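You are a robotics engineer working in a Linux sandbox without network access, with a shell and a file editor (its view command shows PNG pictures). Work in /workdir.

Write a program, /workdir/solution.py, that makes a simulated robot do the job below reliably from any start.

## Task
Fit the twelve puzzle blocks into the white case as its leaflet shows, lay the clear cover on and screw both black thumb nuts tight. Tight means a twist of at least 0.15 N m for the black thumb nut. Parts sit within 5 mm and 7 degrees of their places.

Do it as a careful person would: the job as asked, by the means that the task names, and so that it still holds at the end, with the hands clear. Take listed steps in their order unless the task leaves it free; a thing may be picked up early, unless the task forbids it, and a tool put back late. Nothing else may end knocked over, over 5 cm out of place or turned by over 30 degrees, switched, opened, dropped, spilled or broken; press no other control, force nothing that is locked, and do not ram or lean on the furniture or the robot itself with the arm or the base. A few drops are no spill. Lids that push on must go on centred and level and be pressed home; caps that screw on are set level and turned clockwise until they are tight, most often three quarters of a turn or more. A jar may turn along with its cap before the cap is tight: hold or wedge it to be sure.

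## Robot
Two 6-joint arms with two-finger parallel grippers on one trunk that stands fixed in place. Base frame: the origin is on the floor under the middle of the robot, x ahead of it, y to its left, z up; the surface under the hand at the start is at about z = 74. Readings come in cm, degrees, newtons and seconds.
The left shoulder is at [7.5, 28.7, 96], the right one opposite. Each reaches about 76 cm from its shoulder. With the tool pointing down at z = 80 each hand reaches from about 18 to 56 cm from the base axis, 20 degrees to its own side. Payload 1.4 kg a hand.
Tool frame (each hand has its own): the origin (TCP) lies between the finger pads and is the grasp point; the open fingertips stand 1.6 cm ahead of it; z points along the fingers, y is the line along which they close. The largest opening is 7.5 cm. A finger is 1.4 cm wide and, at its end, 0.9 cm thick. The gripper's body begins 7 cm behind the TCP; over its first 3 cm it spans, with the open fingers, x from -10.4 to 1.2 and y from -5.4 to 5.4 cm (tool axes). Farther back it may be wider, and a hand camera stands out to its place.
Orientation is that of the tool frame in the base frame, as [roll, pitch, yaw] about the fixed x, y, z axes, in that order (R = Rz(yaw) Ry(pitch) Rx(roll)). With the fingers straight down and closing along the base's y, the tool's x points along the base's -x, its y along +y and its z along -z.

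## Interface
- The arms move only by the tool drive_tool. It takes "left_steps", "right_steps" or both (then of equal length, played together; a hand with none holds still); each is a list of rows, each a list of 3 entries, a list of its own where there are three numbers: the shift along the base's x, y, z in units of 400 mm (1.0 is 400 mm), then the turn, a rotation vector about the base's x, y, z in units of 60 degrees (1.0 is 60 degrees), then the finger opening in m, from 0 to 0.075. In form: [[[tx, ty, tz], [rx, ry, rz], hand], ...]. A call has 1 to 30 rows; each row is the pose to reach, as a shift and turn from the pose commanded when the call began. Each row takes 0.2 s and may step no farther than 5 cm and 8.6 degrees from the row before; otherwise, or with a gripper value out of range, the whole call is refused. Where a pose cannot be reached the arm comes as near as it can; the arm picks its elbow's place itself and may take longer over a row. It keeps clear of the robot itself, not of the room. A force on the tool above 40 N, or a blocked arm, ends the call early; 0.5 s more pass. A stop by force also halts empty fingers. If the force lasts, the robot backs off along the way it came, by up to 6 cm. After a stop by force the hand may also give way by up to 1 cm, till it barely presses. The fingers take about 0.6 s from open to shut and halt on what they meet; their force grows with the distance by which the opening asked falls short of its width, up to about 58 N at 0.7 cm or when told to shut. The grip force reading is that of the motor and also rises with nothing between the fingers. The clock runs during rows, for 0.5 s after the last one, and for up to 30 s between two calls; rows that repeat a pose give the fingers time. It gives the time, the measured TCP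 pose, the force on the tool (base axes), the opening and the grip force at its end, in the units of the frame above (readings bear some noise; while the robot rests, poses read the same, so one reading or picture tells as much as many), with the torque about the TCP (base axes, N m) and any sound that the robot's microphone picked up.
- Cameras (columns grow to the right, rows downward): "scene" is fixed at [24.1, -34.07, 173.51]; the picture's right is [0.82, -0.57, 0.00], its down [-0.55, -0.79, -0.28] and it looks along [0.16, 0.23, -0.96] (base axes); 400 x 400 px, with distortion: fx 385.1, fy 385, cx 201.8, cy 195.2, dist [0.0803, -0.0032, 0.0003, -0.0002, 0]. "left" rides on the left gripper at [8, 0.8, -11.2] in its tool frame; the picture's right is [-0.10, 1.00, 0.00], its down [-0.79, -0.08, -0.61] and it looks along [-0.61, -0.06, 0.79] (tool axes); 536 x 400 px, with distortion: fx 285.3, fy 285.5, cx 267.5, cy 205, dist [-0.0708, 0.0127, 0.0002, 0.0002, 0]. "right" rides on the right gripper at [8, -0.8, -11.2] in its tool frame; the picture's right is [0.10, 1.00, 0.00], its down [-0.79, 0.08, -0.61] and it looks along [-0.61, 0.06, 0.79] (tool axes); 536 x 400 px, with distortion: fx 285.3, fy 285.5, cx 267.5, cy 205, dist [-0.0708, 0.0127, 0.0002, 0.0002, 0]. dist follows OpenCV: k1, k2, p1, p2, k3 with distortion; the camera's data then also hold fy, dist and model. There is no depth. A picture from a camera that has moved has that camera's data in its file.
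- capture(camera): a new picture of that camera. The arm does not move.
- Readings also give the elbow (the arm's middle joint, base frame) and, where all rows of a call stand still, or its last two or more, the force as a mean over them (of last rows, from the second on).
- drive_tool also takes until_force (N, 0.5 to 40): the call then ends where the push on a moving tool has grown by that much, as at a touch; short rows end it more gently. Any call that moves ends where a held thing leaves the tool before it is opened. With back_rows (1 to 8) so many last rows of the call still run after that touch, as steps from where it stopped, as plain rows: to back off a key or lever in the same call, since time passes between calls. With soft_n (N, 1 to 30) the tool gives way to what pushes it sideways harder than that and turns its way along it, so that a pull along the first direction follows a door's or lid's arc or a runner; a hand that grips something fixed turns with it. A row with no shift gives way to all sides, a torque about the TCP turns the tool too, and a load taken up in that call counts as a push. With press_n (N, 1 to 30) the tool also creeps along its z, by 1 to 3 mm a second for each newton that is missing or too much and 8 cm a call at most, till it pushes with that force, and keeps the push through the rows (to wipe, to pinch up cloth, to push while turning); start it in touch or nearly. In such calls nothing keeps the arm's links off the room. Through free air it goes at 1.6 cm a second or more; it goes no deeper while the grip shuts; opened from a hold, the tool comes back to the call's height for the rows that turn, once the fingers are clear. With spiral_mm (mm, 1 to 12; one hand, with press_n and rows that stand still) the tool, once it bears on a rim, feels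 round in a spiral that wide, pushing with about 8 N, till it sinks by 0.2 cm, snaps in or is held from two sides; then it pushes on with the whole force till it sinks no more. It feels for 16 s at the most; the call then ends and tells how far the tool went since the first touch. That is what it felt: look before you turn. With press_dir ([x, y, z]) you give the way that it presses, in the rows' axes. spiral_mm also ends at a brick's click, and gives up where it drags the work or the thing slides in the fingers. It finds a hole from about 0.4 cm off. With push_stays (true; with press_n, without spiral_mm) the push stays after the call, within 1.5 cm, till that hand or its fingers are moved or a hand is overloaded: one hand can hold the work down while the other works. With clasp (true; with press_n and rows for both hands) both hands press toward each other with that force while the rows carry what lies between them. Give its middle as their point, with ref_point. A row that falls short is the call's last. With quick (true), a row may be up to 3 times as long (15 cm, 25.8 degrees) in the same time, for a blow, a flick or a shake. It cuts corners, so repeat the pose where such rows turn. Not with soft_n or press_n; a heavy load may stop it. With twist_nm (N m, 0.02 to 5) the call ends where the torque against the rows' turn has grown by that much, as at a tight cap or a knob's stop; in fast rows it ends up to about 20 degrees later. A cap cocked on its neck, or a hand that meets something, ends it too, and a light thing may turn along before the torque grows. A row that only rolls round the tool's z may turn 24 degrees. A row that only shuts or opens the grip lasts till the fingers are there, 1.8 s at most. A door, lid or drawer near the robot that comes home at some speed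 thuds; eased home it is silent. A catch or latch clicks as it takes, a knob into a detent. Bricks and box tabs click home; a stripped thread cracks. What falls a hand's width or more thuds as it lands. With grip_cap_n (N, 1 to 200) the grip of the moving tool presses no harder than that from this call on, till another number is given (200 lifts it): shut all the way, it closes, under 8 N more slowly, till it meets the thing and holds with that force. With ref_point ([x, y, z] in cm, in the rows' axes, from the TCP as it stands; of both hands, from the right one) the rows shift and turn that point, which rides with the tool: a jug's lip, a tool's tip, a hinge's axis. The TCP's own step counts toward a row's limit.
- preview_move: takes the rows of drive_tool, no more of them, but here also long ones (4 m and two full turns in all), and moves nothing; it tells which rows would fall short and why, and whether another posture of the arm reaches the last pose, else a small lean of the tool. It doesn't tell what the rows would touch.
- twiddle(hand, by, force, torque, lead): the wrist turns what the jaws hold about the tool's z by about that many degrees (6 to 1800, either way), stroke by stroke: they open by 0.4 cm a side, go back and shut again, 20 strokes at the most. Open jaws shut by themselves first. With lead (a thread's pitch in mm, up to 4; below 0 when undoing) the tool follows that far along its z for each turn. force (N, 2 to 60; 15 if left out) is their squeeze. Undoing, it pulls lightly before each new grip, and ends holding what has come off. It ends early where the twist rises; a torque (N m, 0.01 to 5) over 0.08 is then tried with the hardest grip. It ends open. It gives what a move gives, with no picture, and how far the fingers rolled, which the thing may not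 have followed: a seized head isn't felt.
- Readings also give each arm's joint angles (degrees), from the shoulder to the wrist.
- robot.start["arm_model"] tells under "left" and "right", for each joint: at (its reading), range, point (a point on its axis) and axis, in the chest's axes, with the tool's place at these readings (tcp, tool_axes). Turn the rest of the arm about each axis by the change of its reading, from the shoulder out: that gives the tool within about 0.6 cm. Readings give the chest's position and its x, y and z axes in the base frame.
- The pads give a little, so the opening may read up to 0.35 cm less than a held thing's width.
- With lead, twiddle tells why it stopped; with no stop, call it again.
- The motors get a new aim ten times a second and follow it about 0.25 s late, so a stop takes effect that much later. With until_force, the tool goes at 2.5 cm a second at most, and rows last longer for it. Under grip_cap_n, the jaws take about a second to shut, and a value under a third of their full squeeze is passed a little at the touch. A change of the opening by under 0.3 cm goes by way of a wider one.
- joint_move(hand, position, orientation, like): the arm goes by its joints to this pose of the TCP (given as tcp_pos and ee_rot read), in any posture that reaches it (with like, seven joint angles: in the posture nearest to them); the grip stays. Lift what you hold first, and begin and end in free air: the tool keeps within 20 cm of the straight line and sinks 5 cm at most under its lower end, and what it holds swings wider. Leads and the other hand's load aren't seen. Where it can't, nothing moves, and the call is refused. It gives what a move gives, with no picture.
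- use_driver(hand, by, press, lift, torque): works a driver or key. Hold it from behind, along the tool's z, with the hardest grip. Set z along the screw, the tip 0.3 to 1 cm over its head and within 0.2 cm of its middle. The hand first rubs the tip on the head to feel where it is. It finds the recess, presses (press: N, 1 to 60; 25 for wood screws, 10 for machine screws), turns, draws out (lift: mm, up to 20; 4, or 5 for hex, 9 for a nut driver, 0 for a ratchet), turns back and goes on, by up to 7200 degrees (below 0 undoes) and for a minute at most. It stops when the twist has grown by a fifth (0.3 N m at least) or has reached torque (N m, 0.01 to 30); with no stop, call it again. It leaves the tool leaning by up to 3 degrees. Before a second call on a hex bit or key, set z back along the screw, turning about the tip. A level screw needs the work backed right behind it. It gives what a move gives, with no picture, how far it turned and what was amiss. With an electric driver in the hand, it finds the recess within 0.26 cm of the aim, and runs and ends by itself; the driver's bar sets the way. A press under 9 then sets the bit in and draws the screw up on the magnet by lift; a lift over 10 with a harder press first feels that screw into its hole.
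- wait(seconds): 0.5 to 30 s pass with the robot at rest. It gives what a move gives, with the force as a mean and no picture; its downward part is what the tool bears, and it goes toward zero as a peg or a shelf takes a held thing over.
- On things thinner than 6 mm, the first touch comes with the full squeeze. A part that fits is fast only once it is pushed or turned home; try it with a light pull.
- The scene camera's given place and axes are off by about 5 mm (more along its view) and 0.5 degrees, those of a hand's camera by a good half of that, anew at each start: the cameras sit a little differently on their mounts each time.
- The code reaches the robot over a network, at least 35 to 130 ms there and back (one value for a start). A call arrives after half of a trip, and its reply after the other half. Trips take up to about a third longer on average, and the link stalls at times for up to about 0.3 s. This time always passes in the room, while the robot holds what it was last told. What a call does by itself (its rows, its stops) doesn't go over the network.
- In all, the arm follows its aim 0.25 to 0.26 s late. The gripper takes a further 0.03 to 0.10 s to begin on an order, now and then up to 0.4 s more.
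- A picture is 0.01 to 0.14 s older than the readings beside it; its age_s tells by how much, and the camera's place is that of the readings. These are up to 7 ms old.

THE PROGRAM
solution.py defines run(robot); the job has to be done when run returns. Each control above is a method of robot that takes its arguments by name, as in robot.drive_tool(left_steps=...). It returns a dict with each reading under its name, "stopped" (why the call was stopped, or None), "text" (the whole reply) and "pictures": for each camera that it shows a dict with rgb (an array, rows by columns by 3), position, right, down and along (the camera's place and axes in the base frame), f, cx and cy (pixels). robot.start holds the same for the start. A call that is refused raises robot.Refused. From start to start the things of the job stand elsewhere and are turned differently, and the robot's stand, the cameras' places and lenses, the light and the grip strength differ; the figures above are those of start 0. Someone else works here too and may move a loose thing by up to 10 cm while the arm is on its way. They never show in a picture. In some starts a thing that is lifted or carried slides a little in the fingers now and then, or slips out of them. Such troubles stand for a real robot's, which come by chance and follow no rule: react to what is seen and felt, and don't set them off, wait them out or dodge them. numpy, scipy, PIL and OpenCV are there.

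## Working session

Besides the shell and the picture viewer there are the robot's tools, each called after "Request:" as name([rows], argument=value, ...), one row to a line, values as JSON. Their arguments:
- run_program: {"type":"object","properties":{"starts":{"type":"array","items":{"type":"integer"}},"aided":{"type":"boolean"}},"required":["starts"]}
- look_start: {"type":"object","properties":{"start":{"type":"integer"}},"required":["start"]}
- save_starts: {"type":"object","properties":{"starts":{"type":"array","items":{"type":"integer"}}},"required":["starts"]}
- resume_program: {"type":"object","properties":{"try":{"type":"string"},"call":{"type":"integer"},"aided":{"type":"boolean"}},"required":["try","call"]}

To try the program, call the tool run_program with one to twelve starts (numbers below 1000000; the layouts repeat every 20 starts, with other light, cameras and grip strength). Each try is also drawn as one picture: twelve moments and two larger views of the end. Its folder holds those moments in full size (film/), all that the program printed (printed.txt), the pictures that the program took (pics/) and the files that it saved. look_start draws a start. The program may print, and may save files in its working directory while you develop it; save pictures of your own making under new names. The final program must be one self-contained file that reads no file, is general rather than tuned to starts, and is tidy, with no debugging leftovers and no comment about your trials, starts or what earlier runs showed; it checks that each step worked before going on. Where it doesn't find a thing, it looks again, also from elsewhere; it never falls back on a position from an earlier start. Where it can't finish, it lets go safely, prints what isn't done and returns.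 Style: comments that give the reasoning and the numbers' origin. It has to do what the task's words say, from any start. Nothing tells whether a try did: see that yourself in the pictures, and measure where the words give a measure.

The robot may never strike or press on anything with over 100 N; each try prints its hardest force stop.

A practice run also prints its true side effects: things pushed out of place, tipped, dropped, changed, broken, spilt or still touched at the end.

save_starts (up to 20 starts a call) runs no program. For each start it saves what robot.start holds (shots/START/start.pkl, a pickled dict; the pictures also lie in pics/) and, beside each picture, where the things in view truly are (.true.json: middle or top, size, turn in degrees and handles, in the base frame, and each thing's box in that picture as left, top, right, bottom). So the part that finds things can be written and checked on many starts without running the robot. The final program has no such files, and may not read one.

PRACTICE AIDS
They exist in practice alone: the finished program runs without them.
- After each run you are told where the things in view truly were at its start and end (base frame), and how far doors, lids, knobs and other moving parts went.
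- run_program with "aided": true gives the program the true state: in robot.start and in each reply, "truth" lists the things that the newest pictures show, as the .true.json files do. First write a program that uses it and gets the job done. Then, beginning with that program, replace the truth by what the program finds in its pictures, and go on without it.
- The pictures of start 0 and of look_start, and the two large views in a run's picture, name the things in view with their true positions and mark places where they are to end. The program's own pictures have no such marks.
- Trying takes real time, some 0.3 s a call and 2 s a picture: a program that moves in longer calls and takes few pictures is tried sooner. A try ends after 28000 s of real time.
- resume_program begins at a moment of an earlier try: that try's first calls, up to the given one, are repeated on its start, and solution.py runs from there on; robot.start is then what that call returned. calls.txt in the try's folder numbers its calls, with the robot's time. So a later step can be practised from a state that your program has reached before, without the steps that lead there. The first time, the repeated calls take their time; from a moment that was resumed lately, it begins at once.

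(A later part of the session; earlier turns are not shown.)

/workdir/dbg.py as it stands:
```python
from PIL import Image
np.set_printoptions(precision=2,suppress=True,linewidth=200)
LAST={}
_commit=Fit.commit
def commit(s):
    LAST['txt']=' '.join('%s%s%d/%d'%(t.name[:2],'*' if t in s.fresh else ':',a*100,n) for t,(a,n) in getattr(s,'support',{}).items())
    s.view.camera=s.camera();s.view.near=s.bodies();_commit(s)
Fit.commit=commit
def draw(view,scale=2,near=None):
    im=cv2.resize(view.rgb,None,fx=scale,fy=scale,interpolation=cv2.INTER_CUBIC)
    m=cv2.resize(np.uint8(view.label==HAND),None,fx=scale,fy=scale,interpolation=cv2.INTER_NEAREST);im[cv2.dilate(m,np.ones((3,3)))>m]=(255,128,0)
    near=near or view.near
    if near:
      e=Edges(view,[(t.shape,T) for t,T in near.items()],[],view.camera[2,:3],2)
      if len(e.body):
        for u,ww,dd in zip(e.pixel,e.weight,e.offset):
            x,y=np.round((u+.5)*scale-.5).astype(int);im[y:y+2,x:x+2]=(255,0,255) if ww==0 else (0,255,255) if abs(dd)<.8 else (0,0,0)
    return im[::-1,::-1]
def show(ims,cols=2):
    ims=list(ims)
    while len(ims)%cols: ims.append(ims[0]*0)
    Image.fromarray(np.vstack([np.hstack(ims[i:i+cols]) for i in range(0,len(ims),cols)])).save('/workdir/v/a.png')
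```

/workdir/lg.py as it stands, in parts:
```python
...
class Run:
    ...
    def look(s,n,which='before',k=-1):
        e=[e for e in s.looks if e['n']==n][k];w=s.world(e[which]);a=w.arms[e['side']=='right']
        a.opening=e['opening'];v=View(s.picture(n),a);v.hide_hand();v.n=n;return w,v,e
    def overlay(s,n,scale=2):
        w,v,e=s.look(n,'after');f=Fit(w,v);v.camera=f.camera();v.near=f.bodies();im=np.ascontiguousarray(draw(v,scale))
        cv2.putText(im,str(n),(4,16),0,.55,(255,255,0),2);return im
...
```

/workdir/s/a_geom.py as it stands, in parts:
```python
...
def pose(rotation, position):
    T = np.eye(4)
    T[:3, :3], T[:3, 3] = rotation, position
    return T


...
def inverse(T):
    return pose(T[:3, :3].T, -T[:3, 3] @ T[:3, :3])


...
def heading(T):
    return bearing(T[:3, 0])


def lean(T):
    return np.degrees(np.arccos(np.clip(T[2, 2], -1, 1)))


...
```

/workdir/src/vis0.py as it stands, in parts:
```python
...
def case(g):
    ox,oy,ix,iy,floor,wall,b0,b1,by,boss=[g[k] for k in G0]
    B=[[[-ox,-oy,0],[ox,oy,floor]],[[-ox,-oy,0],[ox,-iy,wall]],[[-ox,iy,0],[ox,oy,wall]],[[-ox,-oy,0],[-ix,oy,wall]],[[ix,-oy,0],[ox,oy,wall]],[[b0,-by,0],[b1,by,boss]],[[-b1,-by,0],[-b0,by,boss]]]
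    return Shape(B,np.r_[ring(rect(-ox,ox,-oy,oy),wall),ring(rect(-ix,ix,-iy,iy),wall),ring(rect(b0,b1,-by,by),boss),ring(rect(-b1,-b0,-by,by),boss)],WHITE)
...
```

```bash
cd /workdir; cat s/e_arm.py; cat nt.py; cat lg.py
```

```text
# ---------------------------------------------------------------------------------------- arms

# Friction holds a joint up to 0.4 degrees off its aim and lets go with a jump, so small corrections
# only hunt. But a landing repeats to about 0.5 mm if all joints come from the same side, and if it
# comes down at 2 mm a row; it then ends 3.3 mm high. All this was measured in free air.
WIND_UP = np.array([0.5, -1, -1.5, 1, 0.7, 0.7])
USUAL_LEAD = np.array([0, 0, -0.33, 0, 0, 0])


class Trouble(Exception):
    """A step did not work out as planned."""


class Stopped(Trouble):
    """The robot ended a move early."""


class Arm:
    """One arm: its readings, what it was last told, and how far the readings are from the truth."""

    # Spread of the errors: each joint's zero, the sag of the links under their weight, the pose of
    # the shoulder and of the gripper, and last what these miss in the present posture.
    SPREAD = np.r_[[3.0] * 6, [0.7] * 4, [0.3] * 3, [0.007] * 3, [0.25] * 3, [0.005] * 3,
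                   [0.06] * 3, [0.002] * 3]

    def __init__(self, robot, side):
        self.robot, self.side = robot, side
        self.errors = np.zeros(len(self.SPREAD))
        self.slot = self.bench_blueness = None
        self.read(robot.start)
        self.q_seen, self.commanded, self.lead = self.q, self.read_pose, USUAL_LEAD
        self.aimed_opening = float(np.clip(self.opening, 0, 7.5))
        camera = read_camera(robot.capture(camera=side)['pictures'][side])
        self.mount = self.told_mount = inverse(self.read_pose) @ camera

    def read(self, reply):
        roll, pitch, yaw = reply[self.side + '_ee_rot']
        self.read_pose = pose(rz(yaw) @ ry(pitch) @ rx(roll), reply[self.side + '_tcp_pos'])
        self.q = backward(self.side, self.read_pose)
        self.opening = reply[self.side + '_grip_width']
        self.force = np.array(reply[self.side + '_ft_force'])
        self.moment = np.array(reply[self.side + '_moment'])

    def adapt_to(self, views):
        """Finds how the camera sits on the hand, and how the bench looks in its colour cast."""
        self.mount = fit_mount(views, self.told_mount)
        bench = grid(np.arange(33, 53), np.arange(-26, 27), [TABLE])[:, :, 0]
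        samples = []
        for view in views:
            view.hide_hand()
            camera = self.true_pose(view.q, self.errors) @ self.mount
            pixels = view.project(apply(inverse(camera), bench))
            samples.append(sample(view.blueness(), pixels)[view.labels_at(pixels) == BENCH])
        # The case, the cover and the leaflet are all bluer than the bench.
        self.bench_blueness = np.percentile(np.concatenate(samples), 30)

    @staticmethod
    def joint_errors(q, errors):
        upper, fore, wrist = np.sin(link_angles(q))
        return errors[:6] + [0, errors[6] * upper + errors[7] * fore, errors[8] * fore,
                             errors[9] * wrist, 0, 0]

    def mountings(self, errors):
        """The errors of the chain's foot and of its end, as poses to multiply it with."""
        shoulder = pose(np.eye(3), SHOULDERS[self.side])
        return nudged(shoulder, errors[10:16]) @ inverse(shoulder), nudged(np.eye(4), errors[16:22])

    def true_pose(self, q, errors):
        foot, end = self.mountings(errors)
        return nudged(foot @ forward(self.side, q + self.joint_errors(q, errors)) @ end, errors[22:])

    @property
    def pose(self):
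        return self.true_pose(self.q, self.errors)

    def joints_for(self, T):
        """The joint readings at which the tool is truly at T."""
        foot, end = self.mountings(self.errors)
        true = backward(self.side, inverse(foot) @ nudged(T, -self.errors[22:]) @ inverse(end))
        return true - self.joint_errors(true - self.errors[:6], self.errors)

    def picture(self):
        return View(self.robot.capture(camera=self.side)['pictures'][self.side], self)

    @property
    def aim(self):
        return backward(self.side, self.commanded)

    def play(self, aims, opening=None, **options):
        """Commands a list of joint angles, a row each."""
        if min(map(joint_margin, aims)) < min(0, joint_margin(self.aim) - 0.1):
            raise Trouble('the %s arm does not reach that far' % self.side)
        if opening is not None:
            self.aimed_opening = float(np.clip(opening, 0, 7.5))
        poses = [self.commanded]
        for q in aims:
            start, twist = poses[-1], gap(poses[-1], forward(self.side, q))
            # A row may step 5 cm and 8.6 degrees at most.
            n = int(max(np.linalg.norm(twist[:3]) / 4.8, np.degrees(np.linalg.norm(twist[3:])) / 8.3)) + 1
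            poses += [nudged(start, twist * (k + 1) / n) for k in range(n)]
        while len(poses) > 1:
            # A rotation vector tells the way round only for less than half a turn.
            turned = np.cumsum([angle_between(a, b) for a, b in zip(poses, poses[1:31])])
            steps = [gap(self.commanded, T) for T in poses[1:1 + np.sum(turned < 175)]]
            rows = [[(step[:3] / 40).tolist(), (np.degrees(step[3:]) / 60).tolist(),
                     self.aimed_opening / 100] for step in steps]
            try:
                reply = self.robot.drive_tool(**{self.side + '_steps': rows}, **options)
            except self.robot.Refused as refusal:
                raise Trouble('a move was refused (%s)' % refusal) from refusal
            self.read(reply)
            poses = poses[len(rows):]
            self.commanded = poses[0]
            stopped = reply['stopped'] or ('out of reach' if 'out of reach' in reply['text'] else None)
            if stopped:
                self.commanded = self.read_pose
                raise Stopped('the %s arm did not get there (%s)' % (self.side, stopped))

    def follow(self, path, opening=None, **options):
        """Drives through joint angles, and rests at the last."""
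        self.play([*path, path[-1]], opening, **options)

    def line_to(self, T, step=1.0, start=None):
        """Joint readings that take the tool to T along a straight line, step cm apart."""
        start = self.pose if start is None else start
        twist = gap(start, T)
        n = int(max(np.linalg.norm(twist[:3]), np.degrees(np.linalg.norm(twist[3:])) / 3) / step) + 1
        return [self.joints_for(nudged(start, twist * (k + 1) / n)) for k in range(n)]

    def slide(self, T, step):
        self.follow(self.line_to(T, step))

    def swing(self, T, opening=None):
        self.follow(joint_line(self.side, self.q, self.joints_for(T)), opening)

    def land(self, T):
        """Comes down the last centimetre to a pose in free air, and learns from what it misses."""
        top = shifted(nudged(T, self.lead), UP)
        q = self.joints_for(top)
        self.follow([q + WIND_UP] * 3 + [q] + self.line_to(shifted(top, -UP), 0.2, top))
        self.lead = self.lead + 0.6 * gap(self.pose, T)

    def lower(self, T, step=0.2):
        """Goes on from a landing, with the joints kept as taut as they are."""
        self.follow(self.line_to(nudged(T, self.lead), step, self.true_pose(self.aim, self.errors)))

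    def shake(self, radius):
        """Circles and twists about its aim, to free what has caught on an edge."""
        T = self.true_pose(self.aim, self.errors)
        self.follow([self.joints_for(nudged(T, size * radius * np.array(
            [np.cos(k), np.sin(k), 0, 0, 0, 0.1 * np.sin(0.6 * k)])))
            for k, size in enumerate(np.interp(range(20), (0, 3, 12, 19), (0.4, 1, 1, 0)))])

    def turn(self, path, twist):
        """Follows a path; True if it was ended by the twist growing that much."""
        try:
            self.follow(path, twist_nm=twist)
        except Stopped as stop:
            if 'torque' in str(stop):
                return True
            raise
        return False

    def miss(self, T, points):
        """How far sideways some points on the tool are from where they would be at T."""
        return np.linalg.norm((apply(T, points) - apply(self.pose, points))[:, :2], axis=1).max()

    def grip(self, opening):
        self.play([self.aim], opening)


"""nt.py RUN KEY FROM_PIC TO_PIC: compact notes"""
import sys,re,glob
run,key,a,b=sys.argv[1:5];d=sorted(glob.glob('runs/%s_start%s*'%tuple(run.split('_'))),key=len)[0]
out=''
for l in open(d+'/notes.txt'):
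    m=re.match(r' *[\d.]+ #(\d+) p(\d+) (.*)',l)
    if not m or not int(a)<=int(m[2])<=int(b): continue
    t=m[3]
    if t.startswith('look'): out+=' %s%s[%s]'%(m[2],t.split()[2],' '.join(x for x in t.split()[4:] if any(x.startswith(k) for k in key.split(',')) or '*' in x))
    elif t.startswith('lined'): out+=' ~'+t.split()[-1]
    elif not t.startswith('STOPPED'): out+='\n#%s %s'%(m[1],re.sub(r'\s+',' ',t)[:110])
print(out)
"""Offline access to a run's log."""
import sys,pickle,glob,json,os
from PIL import Image
for f in sorted(glob.glob('/workdir/s/?_*.py')): exec(compile(open(f).read(),f,'exec'))
exec(open('/workdir/dbg.py').read())
class Run:
    def __init__(s,name):
        s.dir=sorted(glob.glob('/workdir/runs/%s_start%s*'%tuple(name.split('_'))),key=len)[0];s.log=pickle.load(open(s.dir+'/log.pkl','rb'))
        s.calls=[e for e in s.log if e['kind']=='call'];s.looks=[e for e in s.log if e['kind']=='look']
        s.files=[f for f in sorted(glob.glob(s.dir+'/pics/*.png'),key=lambda f:int(os.path.basename(f).split('_')[0])) if not os.path.basename(f).startswith('000')]
        s.caps=[e for e in s.calls if e['name']=='capture']
    def picture(s,n):
        p=dict(list(s.caps[n-1]['o']['pictures'].values())[0]);p['rgb']=np.array(Image.open(s.files[n-1]).convert('RGB'));return p
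    def world(s,snap):
        arms=[]
        for d in snap['arms']:
            a=Arm.__new__(Arm);a.__dict__.update({k:(v.copy() if hasattr(v,'copy') else v) for k,v in d.items()});arms.append(a)
        w=World(arms);w.leaflet=snap['leaflet'];w.bench=snap.get('bench')
        if snap['P'] is not None: w.P=snap['P'].astype(float)
        for n,d in snap['things'].items():
            w.things[n].__dict__.update(d);w.things[n].holder={None:None,'left':arms[0],'right':arms[1]}[d['holder']]
        return w
    def look(s,n,which='before',k=-1):
        e=[e for e in s.looks if e['n']==n][k];w=s.world(e[which]);a=w.arms[e['side']=='right']
        a.opening=e['opening'];v=View(s.picture(n),a);v.hide_hand();v.n=n;return w,v,e
    def overlay(s,n,scale=2):
        w,v,e=s.look(n,'after');f=Fit(w,v);v.camera=f.camera();v.near=f.bodies();im=np.ascontiguousarray(draw(v,scale))
        cv2.putText(im,str(n),(4,16),0,.55,(255,255,0),2);return im
    def crop(s,n,scale=2,half=(130,110)):
        w,v,e=s.look(n,'after');im=s.overlay(n,scale);u=(v.size-v.project(apply(inverse(v.arm.mount),np.array([0,0,2.5]))))*scale
        h=np.array(half)*scale;im=np.pad(im,((500,500),(500,500),(0,0)));x,y=(u+500).astype(int);im=np.ascontiguousarray(im[y-int(h[1]):y+int(h[1]),x-int(h[0]):x+int(h[0])])
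        cv2.putText(im,str(n),(4,16),0,.55,(255,255,0),2);return im
```

```bash
cd /workdir; python3 nt.py 021_6 L,V 78 125; grep -n STOPPED runs/021_start6/notes.txt | head -40
```

```text
 78l[V:100/51 L:100/18]
#200 MOVE L right w 1.5 yaw 180 tilt 0 None 79r[L:98/63] 80r[L:100/50] ~1.68 81r[L:94/74] ~0.85
#208 down [-0.44 -0.11 -0.38]
#209 gripped 1.38 82r[L:100/34]
#212 DROP L [ 36.31 -19.89 77.79] [8.63 7.22 3.79]
#214 TROUBLE the thing left the tool 83r[V:89/29 L:0/31] 84r[V:100/40 L:0/39] 85r[V:100/31 L:0/47 fi*94/18] 86r[V:95/62 L:0/45] 87r[V:95/20 L:0/17] 88r[L:0/26] 89r[V:100/52 L*78/33]
#227 MOVE L right w 1.5 yaw 0 tilt 32 [ 40.6 -26.76] 90r[V:96/28 L:0/47]
#229 TROUBLE the L is not where it was 91r[V:96/28 L:0/47] 92r[V:100/28 L*82/17]
#232 MOVE L right w 1.5 yaw 90 tilt 32 [ 40.6 -26.76] 93r[V:97/39 L:73/38] 94r[V:97/36 L:72/44] ~2.72
#236 TROUBLE the right arm does not reach that far 95r[V:97/36 L:61/52]
#237 MOVE L right w 1.5 yaw 90 tilt 42 [ 40.6 -26.76] 96r[V:94/39 L:71/28] 97r[V:94/38 L:71/32] ~1.30
#242 down [ 0.81 -0.31 4.45]
#243 gripped 1.40 98r[V:97/37 L:52/34] 99r[L*83/24]
#248 TROUBLE the right arm did not get there (stopped in row 12 (right hand): the force on the tool passed its limi 100r[L:95/24] 101r[L:84/25]
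#253 TROUBLE in recovery the right arm did not get there (stopped in row 2 (right hand): the force on the tool pass 102r[L:95/24] 103r[L:75/24]
#258 TROUBLE the right arm did not get there (stopped in row 7 (right hand): the force on the tool passed its limit 104r[L:83/24] 105r[L:83/24]
#263 TROUBLE in recovery the right arm did not get there (stopped in row 6 (right hand): the force on the tool pass 106r[L:95/24] 107r[L:75/24]
#268 TROUBLE the right arm did not get there (stopped in row 6 (right hand): the force on the tool passed its limit 108r[L:95/24] 109r[L:91/24]
#273 TROUBLE in recovery the right arm did not get there (stopped in row 8 (right hand): the force on the tool pass 110r[L:79/24] 111r[L:83/24]
#277 TROUBLE the right arm did not get there (stopped in row 7 (right hand): the force on the tool passed its limit 112r[L:95/24]
#280 TROUBLE in recovery the right arm did not get there (stopped in row 3 (right hand): the force on the tool pass 113r[L:87/24] 114r[L:87/24]
#284 TROUBLE the right arm did not get there (stopped in row 11 (right hand): the force on the tool passed its limi 115r[L:95/24]
#287 TROUBLE in recovery the right arm did not get there (stopped in row 3 (right hand): the force on the tool pass 116r[L:95/24] 117r[L:87/24]
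#292 TROUBLE the right arm did not get there (stopped in row 11 (right hand): the force on the tool passed its limi 118r[L:95/24] 119r[L:83/24]
#297 TROUBLE in recovery the right arm did not get there (stopped in row 9 (right hand): the force on the tool pass 120r[L:95/24]
#300 TROUBLE the right arm did not get there (stopped in row 3 (right hand): the force on the tool passed its limit 121r[L:91/24] 122r[L:83/24]
#306 TROUBLE in recovery the right arm did not get there (stopped in row 3 (right hand): the force on the tool pass 123r[L:95/24] 124r[L:83/24]
#311 TROUBLE the right arm did not get there (stopped in row 9 (right hand): the force on the tool passed its limit 125r[L:96/25]
185: 536.8 #248 p99 STOPPED drive_tool stopped in row 12 (right hand): the force on the tool passed its limit at 40 N (the readings are from after the stop); the commanded pose is now the measured one
189: 547.2 #253 p101 STOPPED drive_tool stopped in row 2 (right hand): the force on the tool passed its limit at 43 N (the readings are from after the stop); the commanded pose is now the measured one
193: 557.7 #258 p103 STOPPED drive_tool stopped in row 7 (right hand): the force on the tool passed its limit at 40 N (the readings are from after the stop); the commanded pose is now the measured one
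197: 567.6 #263 p105 STOPPED drive_tool stopped in row 6 (right hand): the force on the tool passed its limit at 44 N (the readings are from after the stop); the commanded pose is now the measured one
201: 578.0 #268 p107 STOPPED drive_tool stopped in row 6 (right hand): the force on the tool passed its limit at 41 N (the readings are from after the stop); the commanded pose is now the measured one
205: 588.2 #273 p109 STOPPED drive_tool stopped in row 8 (right hand): the force on the tool passed its limit at 41 N (the readings are from after the stop); the commanded pose is now the measured one
209: 596.2 #277 p111 STOPPED drive_tool stopped in row 7 (right hand): the force on the tool passed its limit at 44 N (the readings are from after the stop); the commanded pose is now the measured one
212: 603.8 #280 p112 STOPPED drive_tool stopped in row 3 (right hand): the force on the tool passed its limit at 40 N (the readings are from after the stop); the commanded pose is now the measured one
216: 613.2 #284 p114 STOPPED drive_tool stopped in row 11 (right hand): the force on the tool passed its limit at 40 N (the readings are from after the stop); the commanded pose is now the measured one
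219: 620.8 #287 p115 STOPPED drive_tool stopped in row 3 (right hand): the force on the tool passed its limit at 40 N (the readings are from after the stop); the commanded pose is now the measured one
223: 631.4 #292 p117 STOPPED drive_tool stopped in row 11 (right hand): the force on the tool passed its limit at 40 N (the readings are from after the stop); the commanded pose is now the measured one
227: 642.0 #297 p119 STOPPED drive_tool stopped in row 9 (right hand): the force on the tool passed its limit at 42 N (the readings are from after the stop); the commanded pose is now the measured one
230: 649.3 #300 p120 STOPPED drive_tool stopped in row 3 (right hand): the force on the tool passed its limit at 40 N (the readings are from after the stop); the commanded pose is now the measured one
234: 660.6 #306 p122 STOPPED drive_tool stopped in row 3 (right hand): the force on the tool passed its limit at 41 N (the readings are from after the stop); the commanded pose is now the measured one
238: 668.8 #311 p124 STOPPED drive_tool stopped in row 9 (right hand): the force on the tool passed its limit at 41 N (the readings are from after the stop); the commanded pose is now the measured one
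242: 680.1 #316 p126 STOPPED drive_tool stopped in row 10 (right hand): the force on the tool passed its limit at 40 N (the readings are from after the stop); the commanded pose is now the measured one
245: 687.5 #319 p127 STOPPED drive_tool stopped in row 3 (right hand): the force on the tool passed its limit at 40 N (the readings are from after the stop); the commanded pose is now the measured one
249: 700.0 #325 p129 STOPPED drive_tool stopped in row 4 (right hand): the force on the tool passed its limit at 41 N (the readings are from after the stop); the commanded pose is now the measured one
252: 707.8 #328 p130 STOPPED drive_tool stopped in row 3 (right hand): the force on the tool passed its limit at 40 N (the readings are from after the stop); the commanded pose is now the measured one
255: 715.5 #331 p131 STOPPED drive_tool stopped in row 4 (right hand): the force on the tool passed its limit at 40 N (the readings are from after the stop); the commanded pose is now the measured one
259: 729.1 #337 p133 STOPPED drive_tool stopped in row 5 (right hand): the force on the tool passed its limit at 41 N (the readings are from after the stop); the commanded pose is now the measured one
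263: 741.0 #342 p135 STOPPED drive_tool stopped in row 11 (right hand): the force on the tool passed its limit at 40 N (the readings are from after the stop); the commanded pose is now the measured one
266: 747.7 #345 p136 STOPPED drive_tool stopped in row 3 (right hand): the force on the tool passed its limit at 40 N (the readings are from after the stop); the commanded pose is now the measured one
270: 760.1 #351 p138 STOPPED drive_tool stopped in row 5 (right hand): the force on the tool passed its limit at 44 N (the readings are from after the stop); the commanded pose is now the measured one
274: 770.7 #356 p140 STOPPED drive_tool stopped in row 9 (right hand): the force on the tool passed its limit at 41 N (the readings are from after the stop); the commanded pose is now the measured one
277: 774.7 #358 p141 STOPPED drive_tool stopped in row 6 (right hand): the force on the tool passed its limit at 62 N (the readings are from after the stop); the commanded pose is now the measured one
280: 780.3 #361 p142 STOPPED drive_tool stopped in row 7 (right hand): the force on the tool passed its limit at 44 N (the readings are from after the stop); the commanded pose is now the measured one
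281: 781.9 #362 p142 STOPPED drive_tool stopped in row 5 (right hand): the force on the tool changed by as much as was asked; the commanded pose now lies on the row's line, as far along as the tool got
```

```bash
cd /workdir; cat s/b_shapes.py; cat s/a_geom.py | head -100
```

```text
# -------------------------------------------------------------------------------------- shapes
# All sizes were measured in hand camera pictures. A shape's origin is the middle of its underside.

RED, YELLOW, GREEN, BLUE, WHITE, BLACK, GLASS, BENCH, HAND = range(9)
TINTS = np.array([[190, 50, 38], [200, 160, 30], [75, 145, 35], [35, 85, 165], [200, 197, 192],
                  [40, 40, 40], [130, 135, 110], [185, 168, 143]], float)

# The leaflet's view from above, far row first, and the order of its steps. The blocks go by their
# usual pentomino letters.
LAYOUT = ['IPPYYYYVVV',
          'IPPXYLLLLV',
          'IPXXXFZZLV',
          'ITWXFFFZUU',
          'ITWWNNFZZU',
          'TTTWWNNNUU']
ORDER = 'IPVYXLZFTUNW'
COLOURS = dict(I=RED, Y=RED, F=RED, U=RED, L=YELLOW, T=YELLOW, N=YELLOW,
               P=GREEN, Z=GREEN, W=GREEN, X=BLUE, V=BLUE)
CELL, BLOCK_HEIGHT = 1.6, 1.8
INSET = 0.075       # a block's edge shows this far inside its cells: half the play, and a bevel
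CHAMFER = 0.22      # lead-in round a block's underside
FLOOR, WALL, BOSS, STUD_TOP = 0.54, 1.47, 2.45, 3.9     # heights in the case
STUD_X = 9.8
PLATE, HANDLE_TOP = 0.45, 2.22                           # heights on the cover
NUT_RADIUS, NUT_WIDTH, NUT_HEIGHT = 1.27, 2.55, 1.55


def rectangle(x0, x1, y0, y1):
    return np.array([[x0, y0], [x1, y0], [x1, y1], [x0, y1]], float)


def circle(radius, n):
    angles = np.arange(n) * 2 * np.pi / n
    return radius * np.c_[np.cos(angles), np.sin(angles)]


def prism_edges(outline, bottom, top, colour, rim_only=False):
    """Edges of a prism with an anticlockwise outline (clockwise for a hole).

    An edge is (start, end, the normals of its two faces, the ways across those faces), and a colour.
    """
    edges = []
    points = np.c_[outline, np.zeros(len(outline))]
    for a, b, c in zip(points, np.roll(points, -1, 0), np.roll(points, -2, 0)):
        along, onward = unit(b - a), unit(c - b)
        out = np.cross(along, UP)
        side = (top - bottom) * UP
        edges.append([a + top * UP, b + top * UP, UP, out, -out, -side])
        if not rim_only:
            edges.append([a + bottom * UP, b + bottom * UP, out, -UP, side, -out])
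            if onward @ out < 0:
                edges.append([b + bottom * UP, b + top * UP, out, np.cross(onward, UP),
                              -along, onward])
    return [(edge, colour) for edge in edges]


class Shape:
    """Boxes (low and high corner) that hide and hit other things, and edges to fit in pictures."""

    def __init__(self, colour, boxes, edges=(), period=360, is_round=False):
        self.colour, self.period, self.is_round = colour, period, is_round
        self.boxes = np.array(boxes, float)
        self.edges = np.array([edge for edge, _ in edges]).reshape(-1, 6, 3)
        self.edge_colours = np.array([colour for _, colour in edges])
        self.low, self.high = self.boxes[:, 0].min(0), self.boxes[:, 1].max(0)
        self.radius = np.linalg.norm(np.maximum(-self.low, self.high)[:2])
        if is_round:
            self.radius = self.high[0]
            self.hulls = [np.array([[*p, z] for p in circle(box[1, 0], 16) for z in box[:, 2]])
                          for box in self.boxes]
        else:
            self.hulls = [grid(*box.T).reshape(-1, 3) for box in self.boxes]
        self.corners = np.vstack(self.hulls)

    def distances(self, points):
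        """How far points in the shape's own frame are from it; negative inside."""
        middle, half = self.boxes.mean(1), np.diff(self.boxes, axis=1)[:, 0] / 2
        beyond = np.abs(points[:, None] - middle) - half
        if self.is_round:
            beyond[..., 0] = np.linalg.norm(points[:, None, :2], axis=2) - half[:, 0]
            beyond[..., 1] = -np.inf
        return (np.linalg.norm(np.maximum(beyond, 0), axis=2) + np.minimum(beyond.max(2), 0)).min(1)


class Block(Shape):
    def __init__(self, letter):
        cells = np.array([[column - 4.5, 2.5 - row] for row, line in enumerate(LAYOUT)
                          for column, c in enumerate(line) if c == letter])
        middle = (cells.min(0) + cells.max(0)) / 2
        cells -= middle
        filled = {tuple(cell) for cell in cells}
        self.cells = cells * CELL
        self.home = level(*middle * CELL, FLOOR)        # its place in the case
        self.outline = self.walk_round(filled)
        self.sides = [(np.r_[cell * CELL + (CELL / 2 - 0.05) * out, 0], np.r_[out, 0])
                      for cell in cells for out in np.round(circle(1, 4))
                      if tuple(cell + out) not in filled]
        spans = [(a, b) for a in cells for b in cells if (a <= b).all()
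                 and ((cells >= a) & (cells <= b)).all(1).sum() == np.prod(b - a + 1)]
        largest = [(a, b) for a, b in spans
                   if sum((c <= a).all() and (d >= b).all() for c, d in spans) == 1]
        half = CELL / 2 - INSET
        boxes = [[[*(a * CELL - half), CHAMFER], [*(b * CELL + half), BLOCK_HEIGHT]]
                 for a, b in largest]
        period = (90 if filled == {(-y, x) for x, y in filled} else
                  180 if filled == {(-x, -y) for x, y in filled} else 360)
        colour = COLOURS[letter]
        super().__init__(colour, boxes, prism_edges(self.outline, CHAMFER, BLOCK_HEIGHT, colour),
                         period)

    @staticmethod
    def walk_round(filled):
        ways = {}
        for x, y in filled:
            for dx, dy in (1, 0), (0, 1), (-1, 0), (0, -1):
                if (x + dx, y + dy) not in filled:
                    ways[x + (dx + dy) / 2, y + (dy - dx) / 2] = np.array([-dy, dx])
        point, last, outline = np.array(min(ways)), np.array([0, -1]), []
        for _ in ways:
            way = ways[tuple(point)]
            if (way != last).any():
                inward = np.array([-way[1] - last[1], way[0] + last[0]])
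                outline.append(point * CELL + INSET * inward)
            point, last = point + way, way
        return np.array(outline)


def places_for(block):
    """The poses in the case at which a block fills its cells."""
    return [block.home @ level(0, 0, 0, yaw) for yaw in range(0, 360, block.period)]


def case_shape():
    x, y, inner_x, inner_y, bevel = 10.99, 5.55, 8.06, 4.89, 0.17
    boxes = [[[-x, -y, 0], [x, y, FLOOR]]]
    edges = (prism_edges(rectangle(-x, x, -y, y), 0, WALL, WHITE, True)
             + prism_edges(rectangle(-inner_x, inner_x, -inner_y, inner_y)[::-1], 0, WALL - bevel,
                           WHITE, True))
    for s in -1, 1:
        boxes += [np.sort(np.array(box) * [s, s, 1], axis=0) for box in (
            [[-x, inner_y, 0], [x, y, WALL - bevel]], [[-x, inner_y + 2 * bevel, 0], [x, y, WALL]],
            [[inner_x, -y, 0], [x, y, WALL - bevel]], [[9.11, -3.97, 0], [10.77, 3.97, BOSS]],
            [[STUD_X - 0.3, -0.3, 0], [STUD_X + 0.3, 0.3, STUD_TOP]])]
        edges += prism_edges(s * rectangle(9.11, 10.77, -3.97, 3.97), 0, BOSS, WHITE, True)
    return Shape(WHITE, boxes, edges, 180)


BLOCKS = {letter: Block(letter) for letter in ORDER}
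CASE = case_shape()
HANDLE_X, HANDLE_Y = 2.16, 0.67
# The cover's boxes hold only its handle, since the clear plate hides nothing.
COVER = Shape(BLACK, [[[-HANDLE_X, -HANDLE_Y, PLATE], [HANDLE_X, HANDLE_Y, HANDLE_TOP]]],
              prism_edges(rectangle(-HANDLE_X, HANDLE_X, -HANDLE_Y, HANDLE_Y), PLATE, HANDLE_TOP,
                          BLACK)
              + prism_edges(rectangle(-11, 11, -5.4, 5.4), 0.07, PLATE, GLASS), 180)
COVER_PLATE = Shape(GLASS, [[[-11, -5.4, 0], [11, 5.4, PLATE]]])
NUT_DISC = 0.56     # the knurled disc stands on a narrower hub
NUT = Shape(BLACK, [[[-NUT_RADIUS, -NUT_RADIUS, NUT_DISC], [NUT_RADIUS, NUT_RADIUS, NUT_HEIGHT]]],
            prism_edges(circle(NUT_RADIUS, 24), NUT_DISC, NUT_HEIGHT, BLACK)
            + prism_edges(circle(0.32, 10)[::-1], 0, NUT_HEIGHT, BLACK, True), is_round=True)

# The leaflet is 42 cm wide and leans back by 18 degrees. It is given in that leaning frame, from
# the middle of its foot. Its left and right edges are taken to run on to the wall.
LEAFLET_LEAN = 18
LEAFLET = Shape(WHITE, [[[0, -21, 0], [14, 21, 36]]])
# The bench's frame has its origin level with that foot, 35.5 cm left of the yellow tape: midway
# between the tape and the bench's left edge. The next job's leaflet and parts lie beyond the tape.
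TAPE_Y = -35.5
NEXT_LEAFLET = Shape(WHITE, [[[1, -90, 0], [14, -38.5, 45]]])
ROOM = Shape(BENCH, [[[16, -99, 0], [30, 99, 99]], [[-45, 47, -9], [30, 60, 99]],    # wall, rack
                     [[-35, -99, 0], [16, -38.3, 1.8]], [[-35, -99, 0], [16, -44, 8]]])

# Cross sections of a finger from its tip up: tool z, x from, x to, thickness.
TIP = 1.6
FINGER = np.array([[TIP, -0.49, 0.57, 0.27], [0.54, -1.52, 0.57, 0.47], [-1.12, -2.61, 0.57, 0.75],
                   [-4.06, -4.54, 0.6, 1.97], [-5.2, -5.4, 0.6, 2.4], [-7.0, -6.7, 0.8, 2.4]])
PALM = np.array([[-9.0, -4.8, -11.0], [0.7, 4.8, -6.3]])


def finger_sections(opening):
    """Corners of the sections in the tool frame, by finger, section and corner."""
    return np.array([[[[x, s * (opening / 2 + y), z] for x in (x0, x1) for y in (0, thickness)]
                      for z, x0, x1, thickness in FINGER] for s in (-1, 1)])


"""Fit twelve puzzle blocks into their case, lay the cover on and screw down two thumb nuts.

The blocks have 1 mm of play, while the arms' readings are off by up to a centimetre and several
degrees. So everything is measured with the hand cameras: the edges of known shapes are fitted to
each picture, and one Kalman filter holds both the poses of the things and the errors of the arms.
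Each transfer is planned against a collision model, watched, and checked once it is done.

Units are cm, degrees and newtons; only rotation vectors are in radians. A pose is a 4 x 4 matrix.
"""
import contextlib
import functools
import itertools

import cv2
import numpy as np
from scipy.ndimage import gaussian_filter1d

TABLE = 74.0                        # height of the bench, from the robot's description
UP = np.array([0.0, 0.0, 1.0])
DOWN = np.diag([-1.0, 1.0, -1.0])   # the tool with its fingers straight down


# ------------------------------------------------------------------------------------ geometry

def rx(angle):
    c, s = np.cos(np.radians(angle)), np.sin(np.radians(angle))
    return np.array([[1, 0, 0], [0, c, -s], [0, s, c]])


def ry(angle):
    c, s = np.cos(np.radians(angle)), np.sin(np.radians(angle))
    return np.array([[c, 0, s], [0, 1, 0], [-s, 0, c]])


def rz(angle):
    c, s = np.cos(np.radians(angle)), np.sin(np.radians(angle))
    return np.array([[c, -s, 0], [s, c, 0], [0, 0, 1]])


def pose(rotation, position):
    T = np.eye(4)
    T[:3, :3], T[:3, 3] = rotation, position
    return T


def level(x, y, z, yaw=0.0):
    return pose(rz(yaw), (x, y, z))


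def tool_at(x, y, z, yaw=0.0, tilt=0.0):
    """A tool pose whose fingers lean from straight down toward a heading."""
    return pose(rz(yaw) @ ry(-tilt) @ DOWN, (x, y, z))


def inverse(T):
    return pose(T[:3, :3].T, -T[:3, 3] @ T[:3, :3])


def apply(T, points):
    return points @ T[:3, :3].T + T[:3, 3]


def shifted(T, shift):
    return pose(T[:3, :3], T[:3, 3] + shift)


def nudged(T, twist):
    """T shifted by twist[:3] and turned about its own origin by twist[3:], in its parent's axes."""
    return pose(cv2.Rodrigues(np.array(twist[3:], float))[0] @ T[:3, :3], T[:3, 3] + twist[:3])


def gap(A, B):
    """The twist that nudges A onto B."""
    R = B[:3, :3] @ A[:3, :3].T
    # OpenCV rounds the tiniest turns to nothing; for those the skew part is exact enough.
    turn = (R - R.T)[[2, 0, 1], [1, 2, 0]] / 2 if R.trace() > 2.9999 else cv2.Rodrigues(R)[0].ravel()
    return np.concatenate([B[:3, 3] - A[:3, 3], turn])


def distance(A, B):
    return np.linalg.norm(A[:3, 3] - B[:3, 3])


def angle_between(A, B):
    return np.degrees(np.linalg.norm(gap(A, B)[3:]))


def bearing(vector):
    return np.degrees(np.arctan2(vector[1], vector[0]))


def heading(T):
    return bearing(T[:3, 0])


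def lean(T):
    return np.degrees(np.arccos(np.clip(T[2, 2], -1, 1)))


def wrap(angle, period=360):
```

```bash
cd /workdir; cat > t27.py <<'E'
from lg import *
r=Run('021_6')
for n in (96,98,99,100,101,102,105):
    w,v,e=r.look(n,'after');L=w.things['L'];a=v.arm
    print(n,L.holder and L.holder.side,L.pose[:3,3].round(1),'lean %.0f'%lean(L.pose),'tool',a.pose[:3,3].round(1),'tilt %.0f'%(180-lean(a.pose)),a.force)
show([r.overlay(n,1) for n in (89,96,98,99,100,101)],3)
E
OMP_NUM_THREADS=1 python3 t27.py
```

```text
Traceback (most recent call last):
  File "/workdir/t27.py", line 1, in <module>
    from lg import *
  File "/workdir/lg.py", line 4, in <module>
    for f in sorted(glob.glob('/workdir/s/?_*.py')): exec(compile(open(f).read(),f,'exec'))
                                                     ~~~~^^^^^^^^^^^^^^^^^^^^^^^^^^^^^^^^^^
  File "/workdir/s/a_geom.py", line 16, in <module>
    from scipy.ndimage import gaussian_filter1d
  File "/workdir/nt.py", line 3, in <module>
    run,key,a,b=sys.argv[1:5];d=sorted(glob.glob('runs/%s_start%s*'%tuple(run.split('_'))),key=len)[0]
    ^^^^^^^^^^^
ValueError: not enough values to unpack (expected 4, got 0)
```

View /workdir/v/a.png

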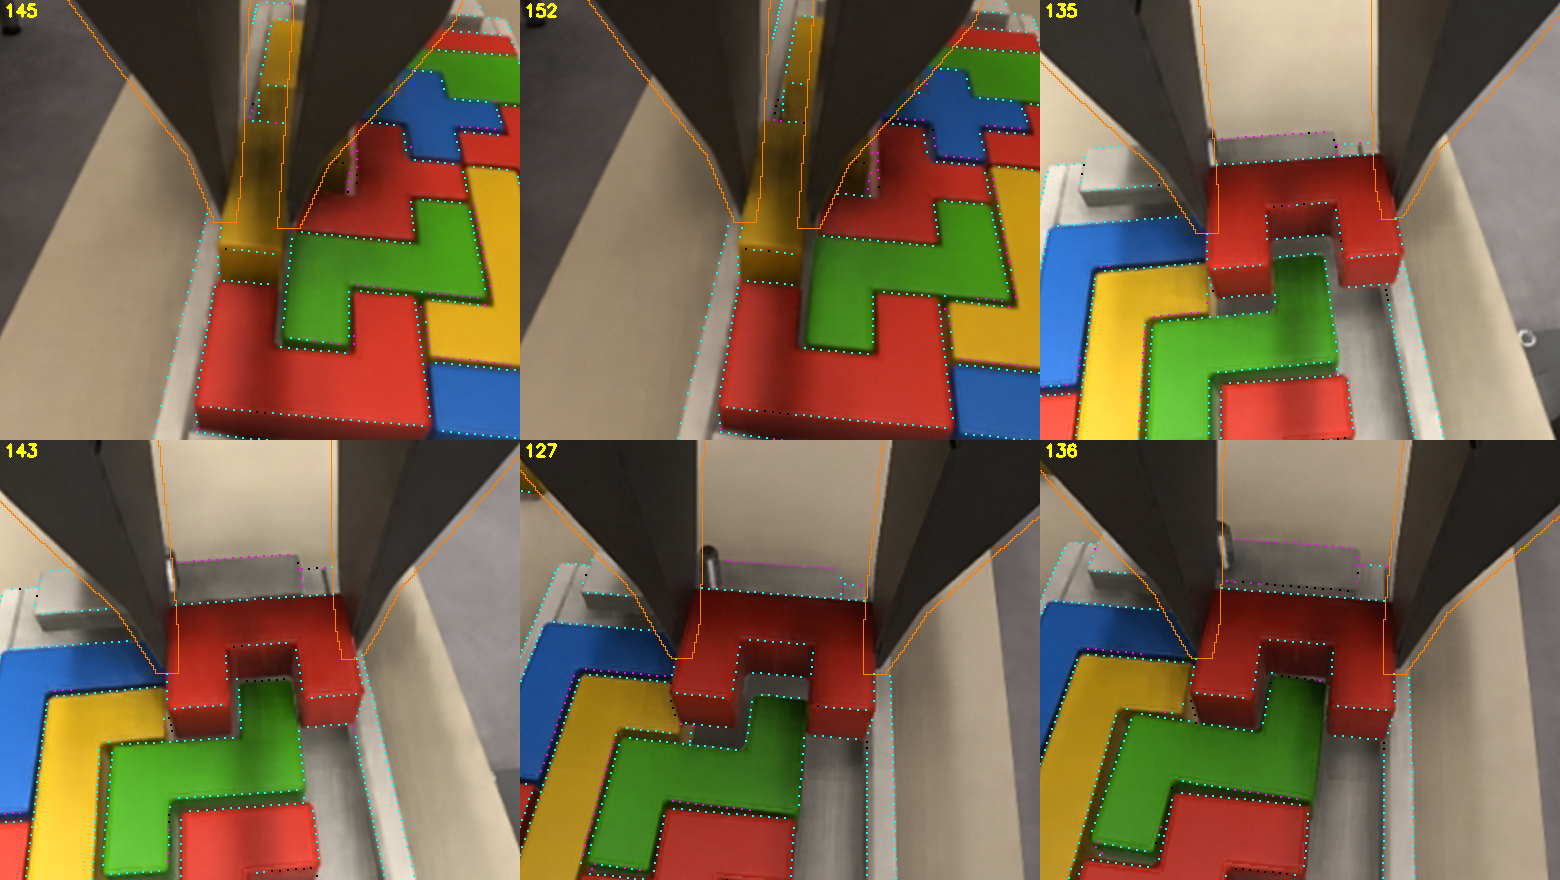

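```bash
cd /workdir; mv nt.py nts.py; rm -f __pycache__/nt.*; OMP_NUM_THREADS=1 python3 t27.py
```

```text
96 None [ 39.6 -21.   74.8] lean 61 tool [ 41.  -22.7  82.4] tilt 21 [ 1.2  1.1 -0.1]
98 right [ 39.2 -20.9  77.6] lean 61 tool [ 40.8 -22.5  80.9] tilt 20 [ 0.2 -0.4 -0.5]
99 right [ 40.6 -27.1  77.4] lean 29 tool [ 41.8 -29.7  79.2] tilt 41 [ 0.6 -0.3  0.8]
100 right [ 42.6 -28.3  81.2] lean 3 tool [ 42.9 -31.6  82. ] tilt 69 [-0.4 -0.2 -0.7]
101 right [ 44.  -28.5  78.5] lean 6 tool [ 44.3 -31.8  79. ] tilt 69 [-8.7 -2.4 31.8]
102 right [ 44.2 -28.8  81. ] lean 8 tool [ 44.5 -32.1  81.6] tilt 67 [-0.5  0.1 -0.1]
105 right [ 47.3 -28.   79. ] lean 4 tool [ 47.8 -31.3  79.6] tilt 70 [-11.7  -1.6  32.5]
```

View /workdir/v/a.png

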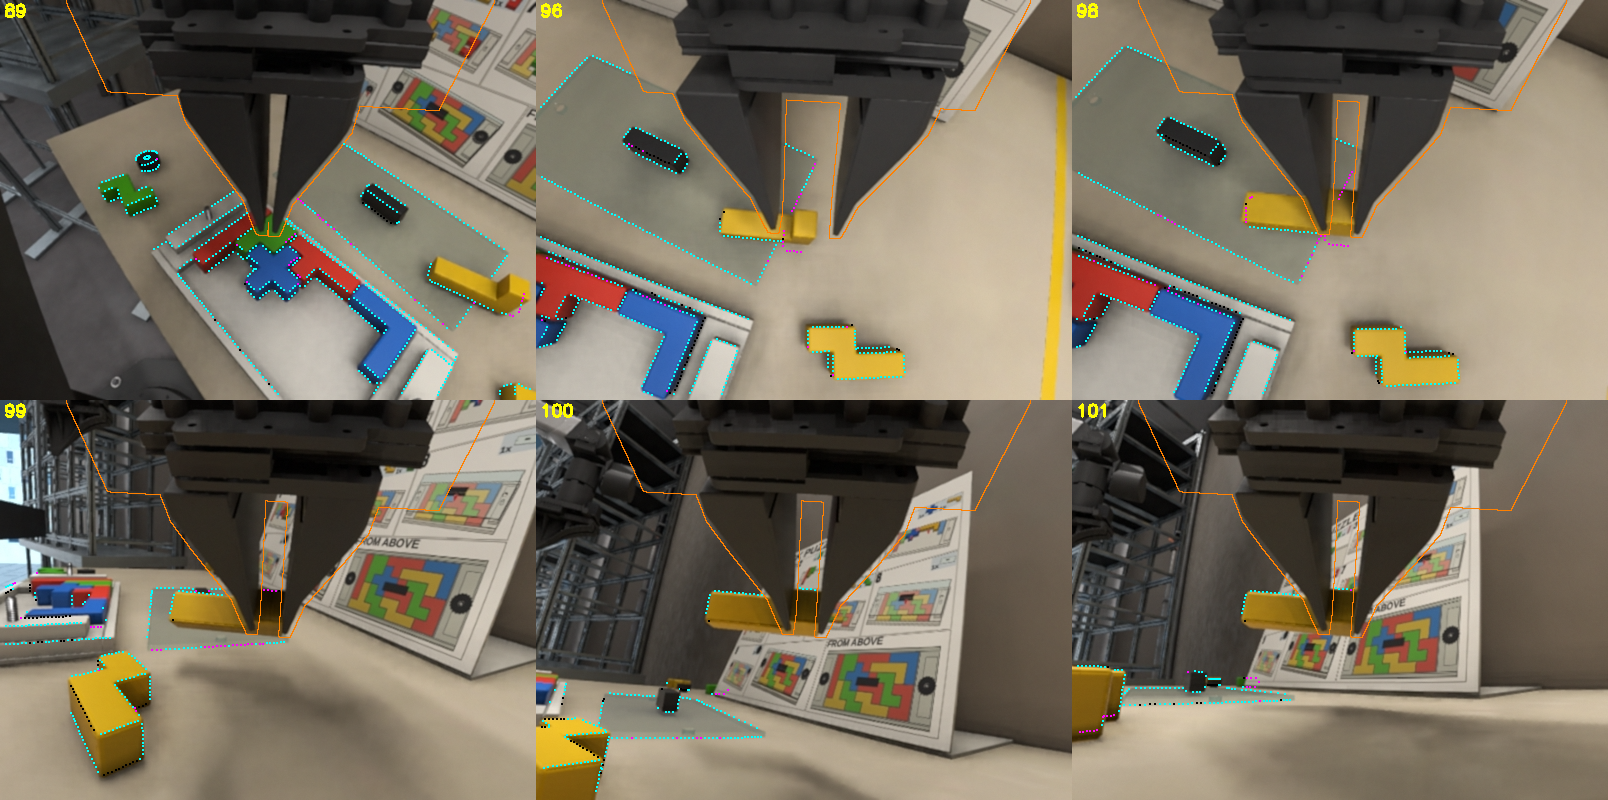

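```bash
cd /workdir; python3 nts.py 021_7 co 155 172 | cut -c1-400; python3 nts.py 021_0 Z 99 118 | cut -c1-400; cat > t27.py <<'E'
from lg import *
ims=[]
for name,t,ns in (('021_7','cover',(159,161,165)),('021_0','Z',(102,104,108))):
  r=Run(name)
  for n in ns:
    w,v,e=r.look(n,'after');L=w.things[t];a=v.arm;T=inverse(w.case.local)@L.pose
    print(n,L.sure,L.in_case,L.flat,T[:3,3].round(1),'lean %.0f head %.0f'%(lean(T),heading(T)))
    ims.append(r.overlay(n,1))
show(ims,3)
E
OMP_NUM_THREADS=1 python3 t27.py
```

```text
 155r[co:100/268] 156r[co:100/271] ~3.17 157r[co:100/265] ~0.71
#399 down [-0.3 -0.51 -0.5 ]
#400 gripped 4.31 158r[co:100/220]
#403 DROP cover [36.41 -2.27 79.39] [0.2 0.09 5.39]
#405 TROUBLE the thing left the tool 159r[co:86/37]
#406 TROUBLE the cover is out of reach 160r[co:98/52]
#407 TROUBLE the cover is out of reach 161r[co:96/54]
#408 TROUBLE the cover is out of reach 162r[co:98/53]
#409 TROUBLE the cover is out of reach 163r[co:98/53]
#410 TROUBLE the cover is out of reach 164r[co:96/53]
#411 TROUBLE the cover is out of reach 165r[co:96/53]
#412 TROUBLE the cover is out of reach 166r[co:96/53]
 99l[Z:98/54] ~1.62 100l[Z:96/53] ~0.88
#260 down [-0.2 -0.02 0.92]
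#261 gripped 3.01 101l[Z:100/38]
#264 DROP Z [41.59 -6.48 77.94] [ 3.3 -0.45 3.94]
#266 TROUBLE the thing left the tool 102l[Z:23/26] 103r[Z:25/27] 104r[Z*91/12]
#272 TROUBLE the Z is out of reach 105r[Z:90/11]
#273 TROUBLE the Z is out of reach 106r[Z:91/12]
#274 TROUBLE the Z is out of reach 107r[Z:91/12]
#275 TROUBLE the Z is out of reach 108r[Z:91/12]
#276 TROUBLE the Z is out of reach 109r[Z:91/12]
#277 TROUBLE the Z is out of reach 110r[Z:91/12]
#278 TROUBLE the Z is out of reach 111r[Z:91/12]
#279 TROUBLE the Z is out of reach 112r[Z:91/12]
#280 TROUBLE the Z is out of reach 113r[Z:91/12]
#281 TROUBLE the Z is out of reach 114r[Z:91/12]
#282 TROUBLE the Z is out of reach 115r[Z:91/12]
#283 TROUBLE the Z is out of reach 116r[Z:91/12]
#284 TROUBLE the Z is out of reach 117r[Z:91/12]
#285 TROUBLE the Z is out of reach 118r[Z:91/12]
#286 TROUBLE the Z is out of reach
159 True False False [ 0.2 -0.6  1.4] lean 6 head -3
161 True False False [ 0.2 -0.7  1.5] lean 5 head -3
165 True False False [ 0.2 -0.7  1.5] lean 5 head -3
102 False False False [ 3.4 -0.5  0. ] lean 0 head -2
104 True True False [2.1 0.6 0.1] lean 8 head 13
108 True True False [2.  0.6 0.1] lean 10 head 13
```

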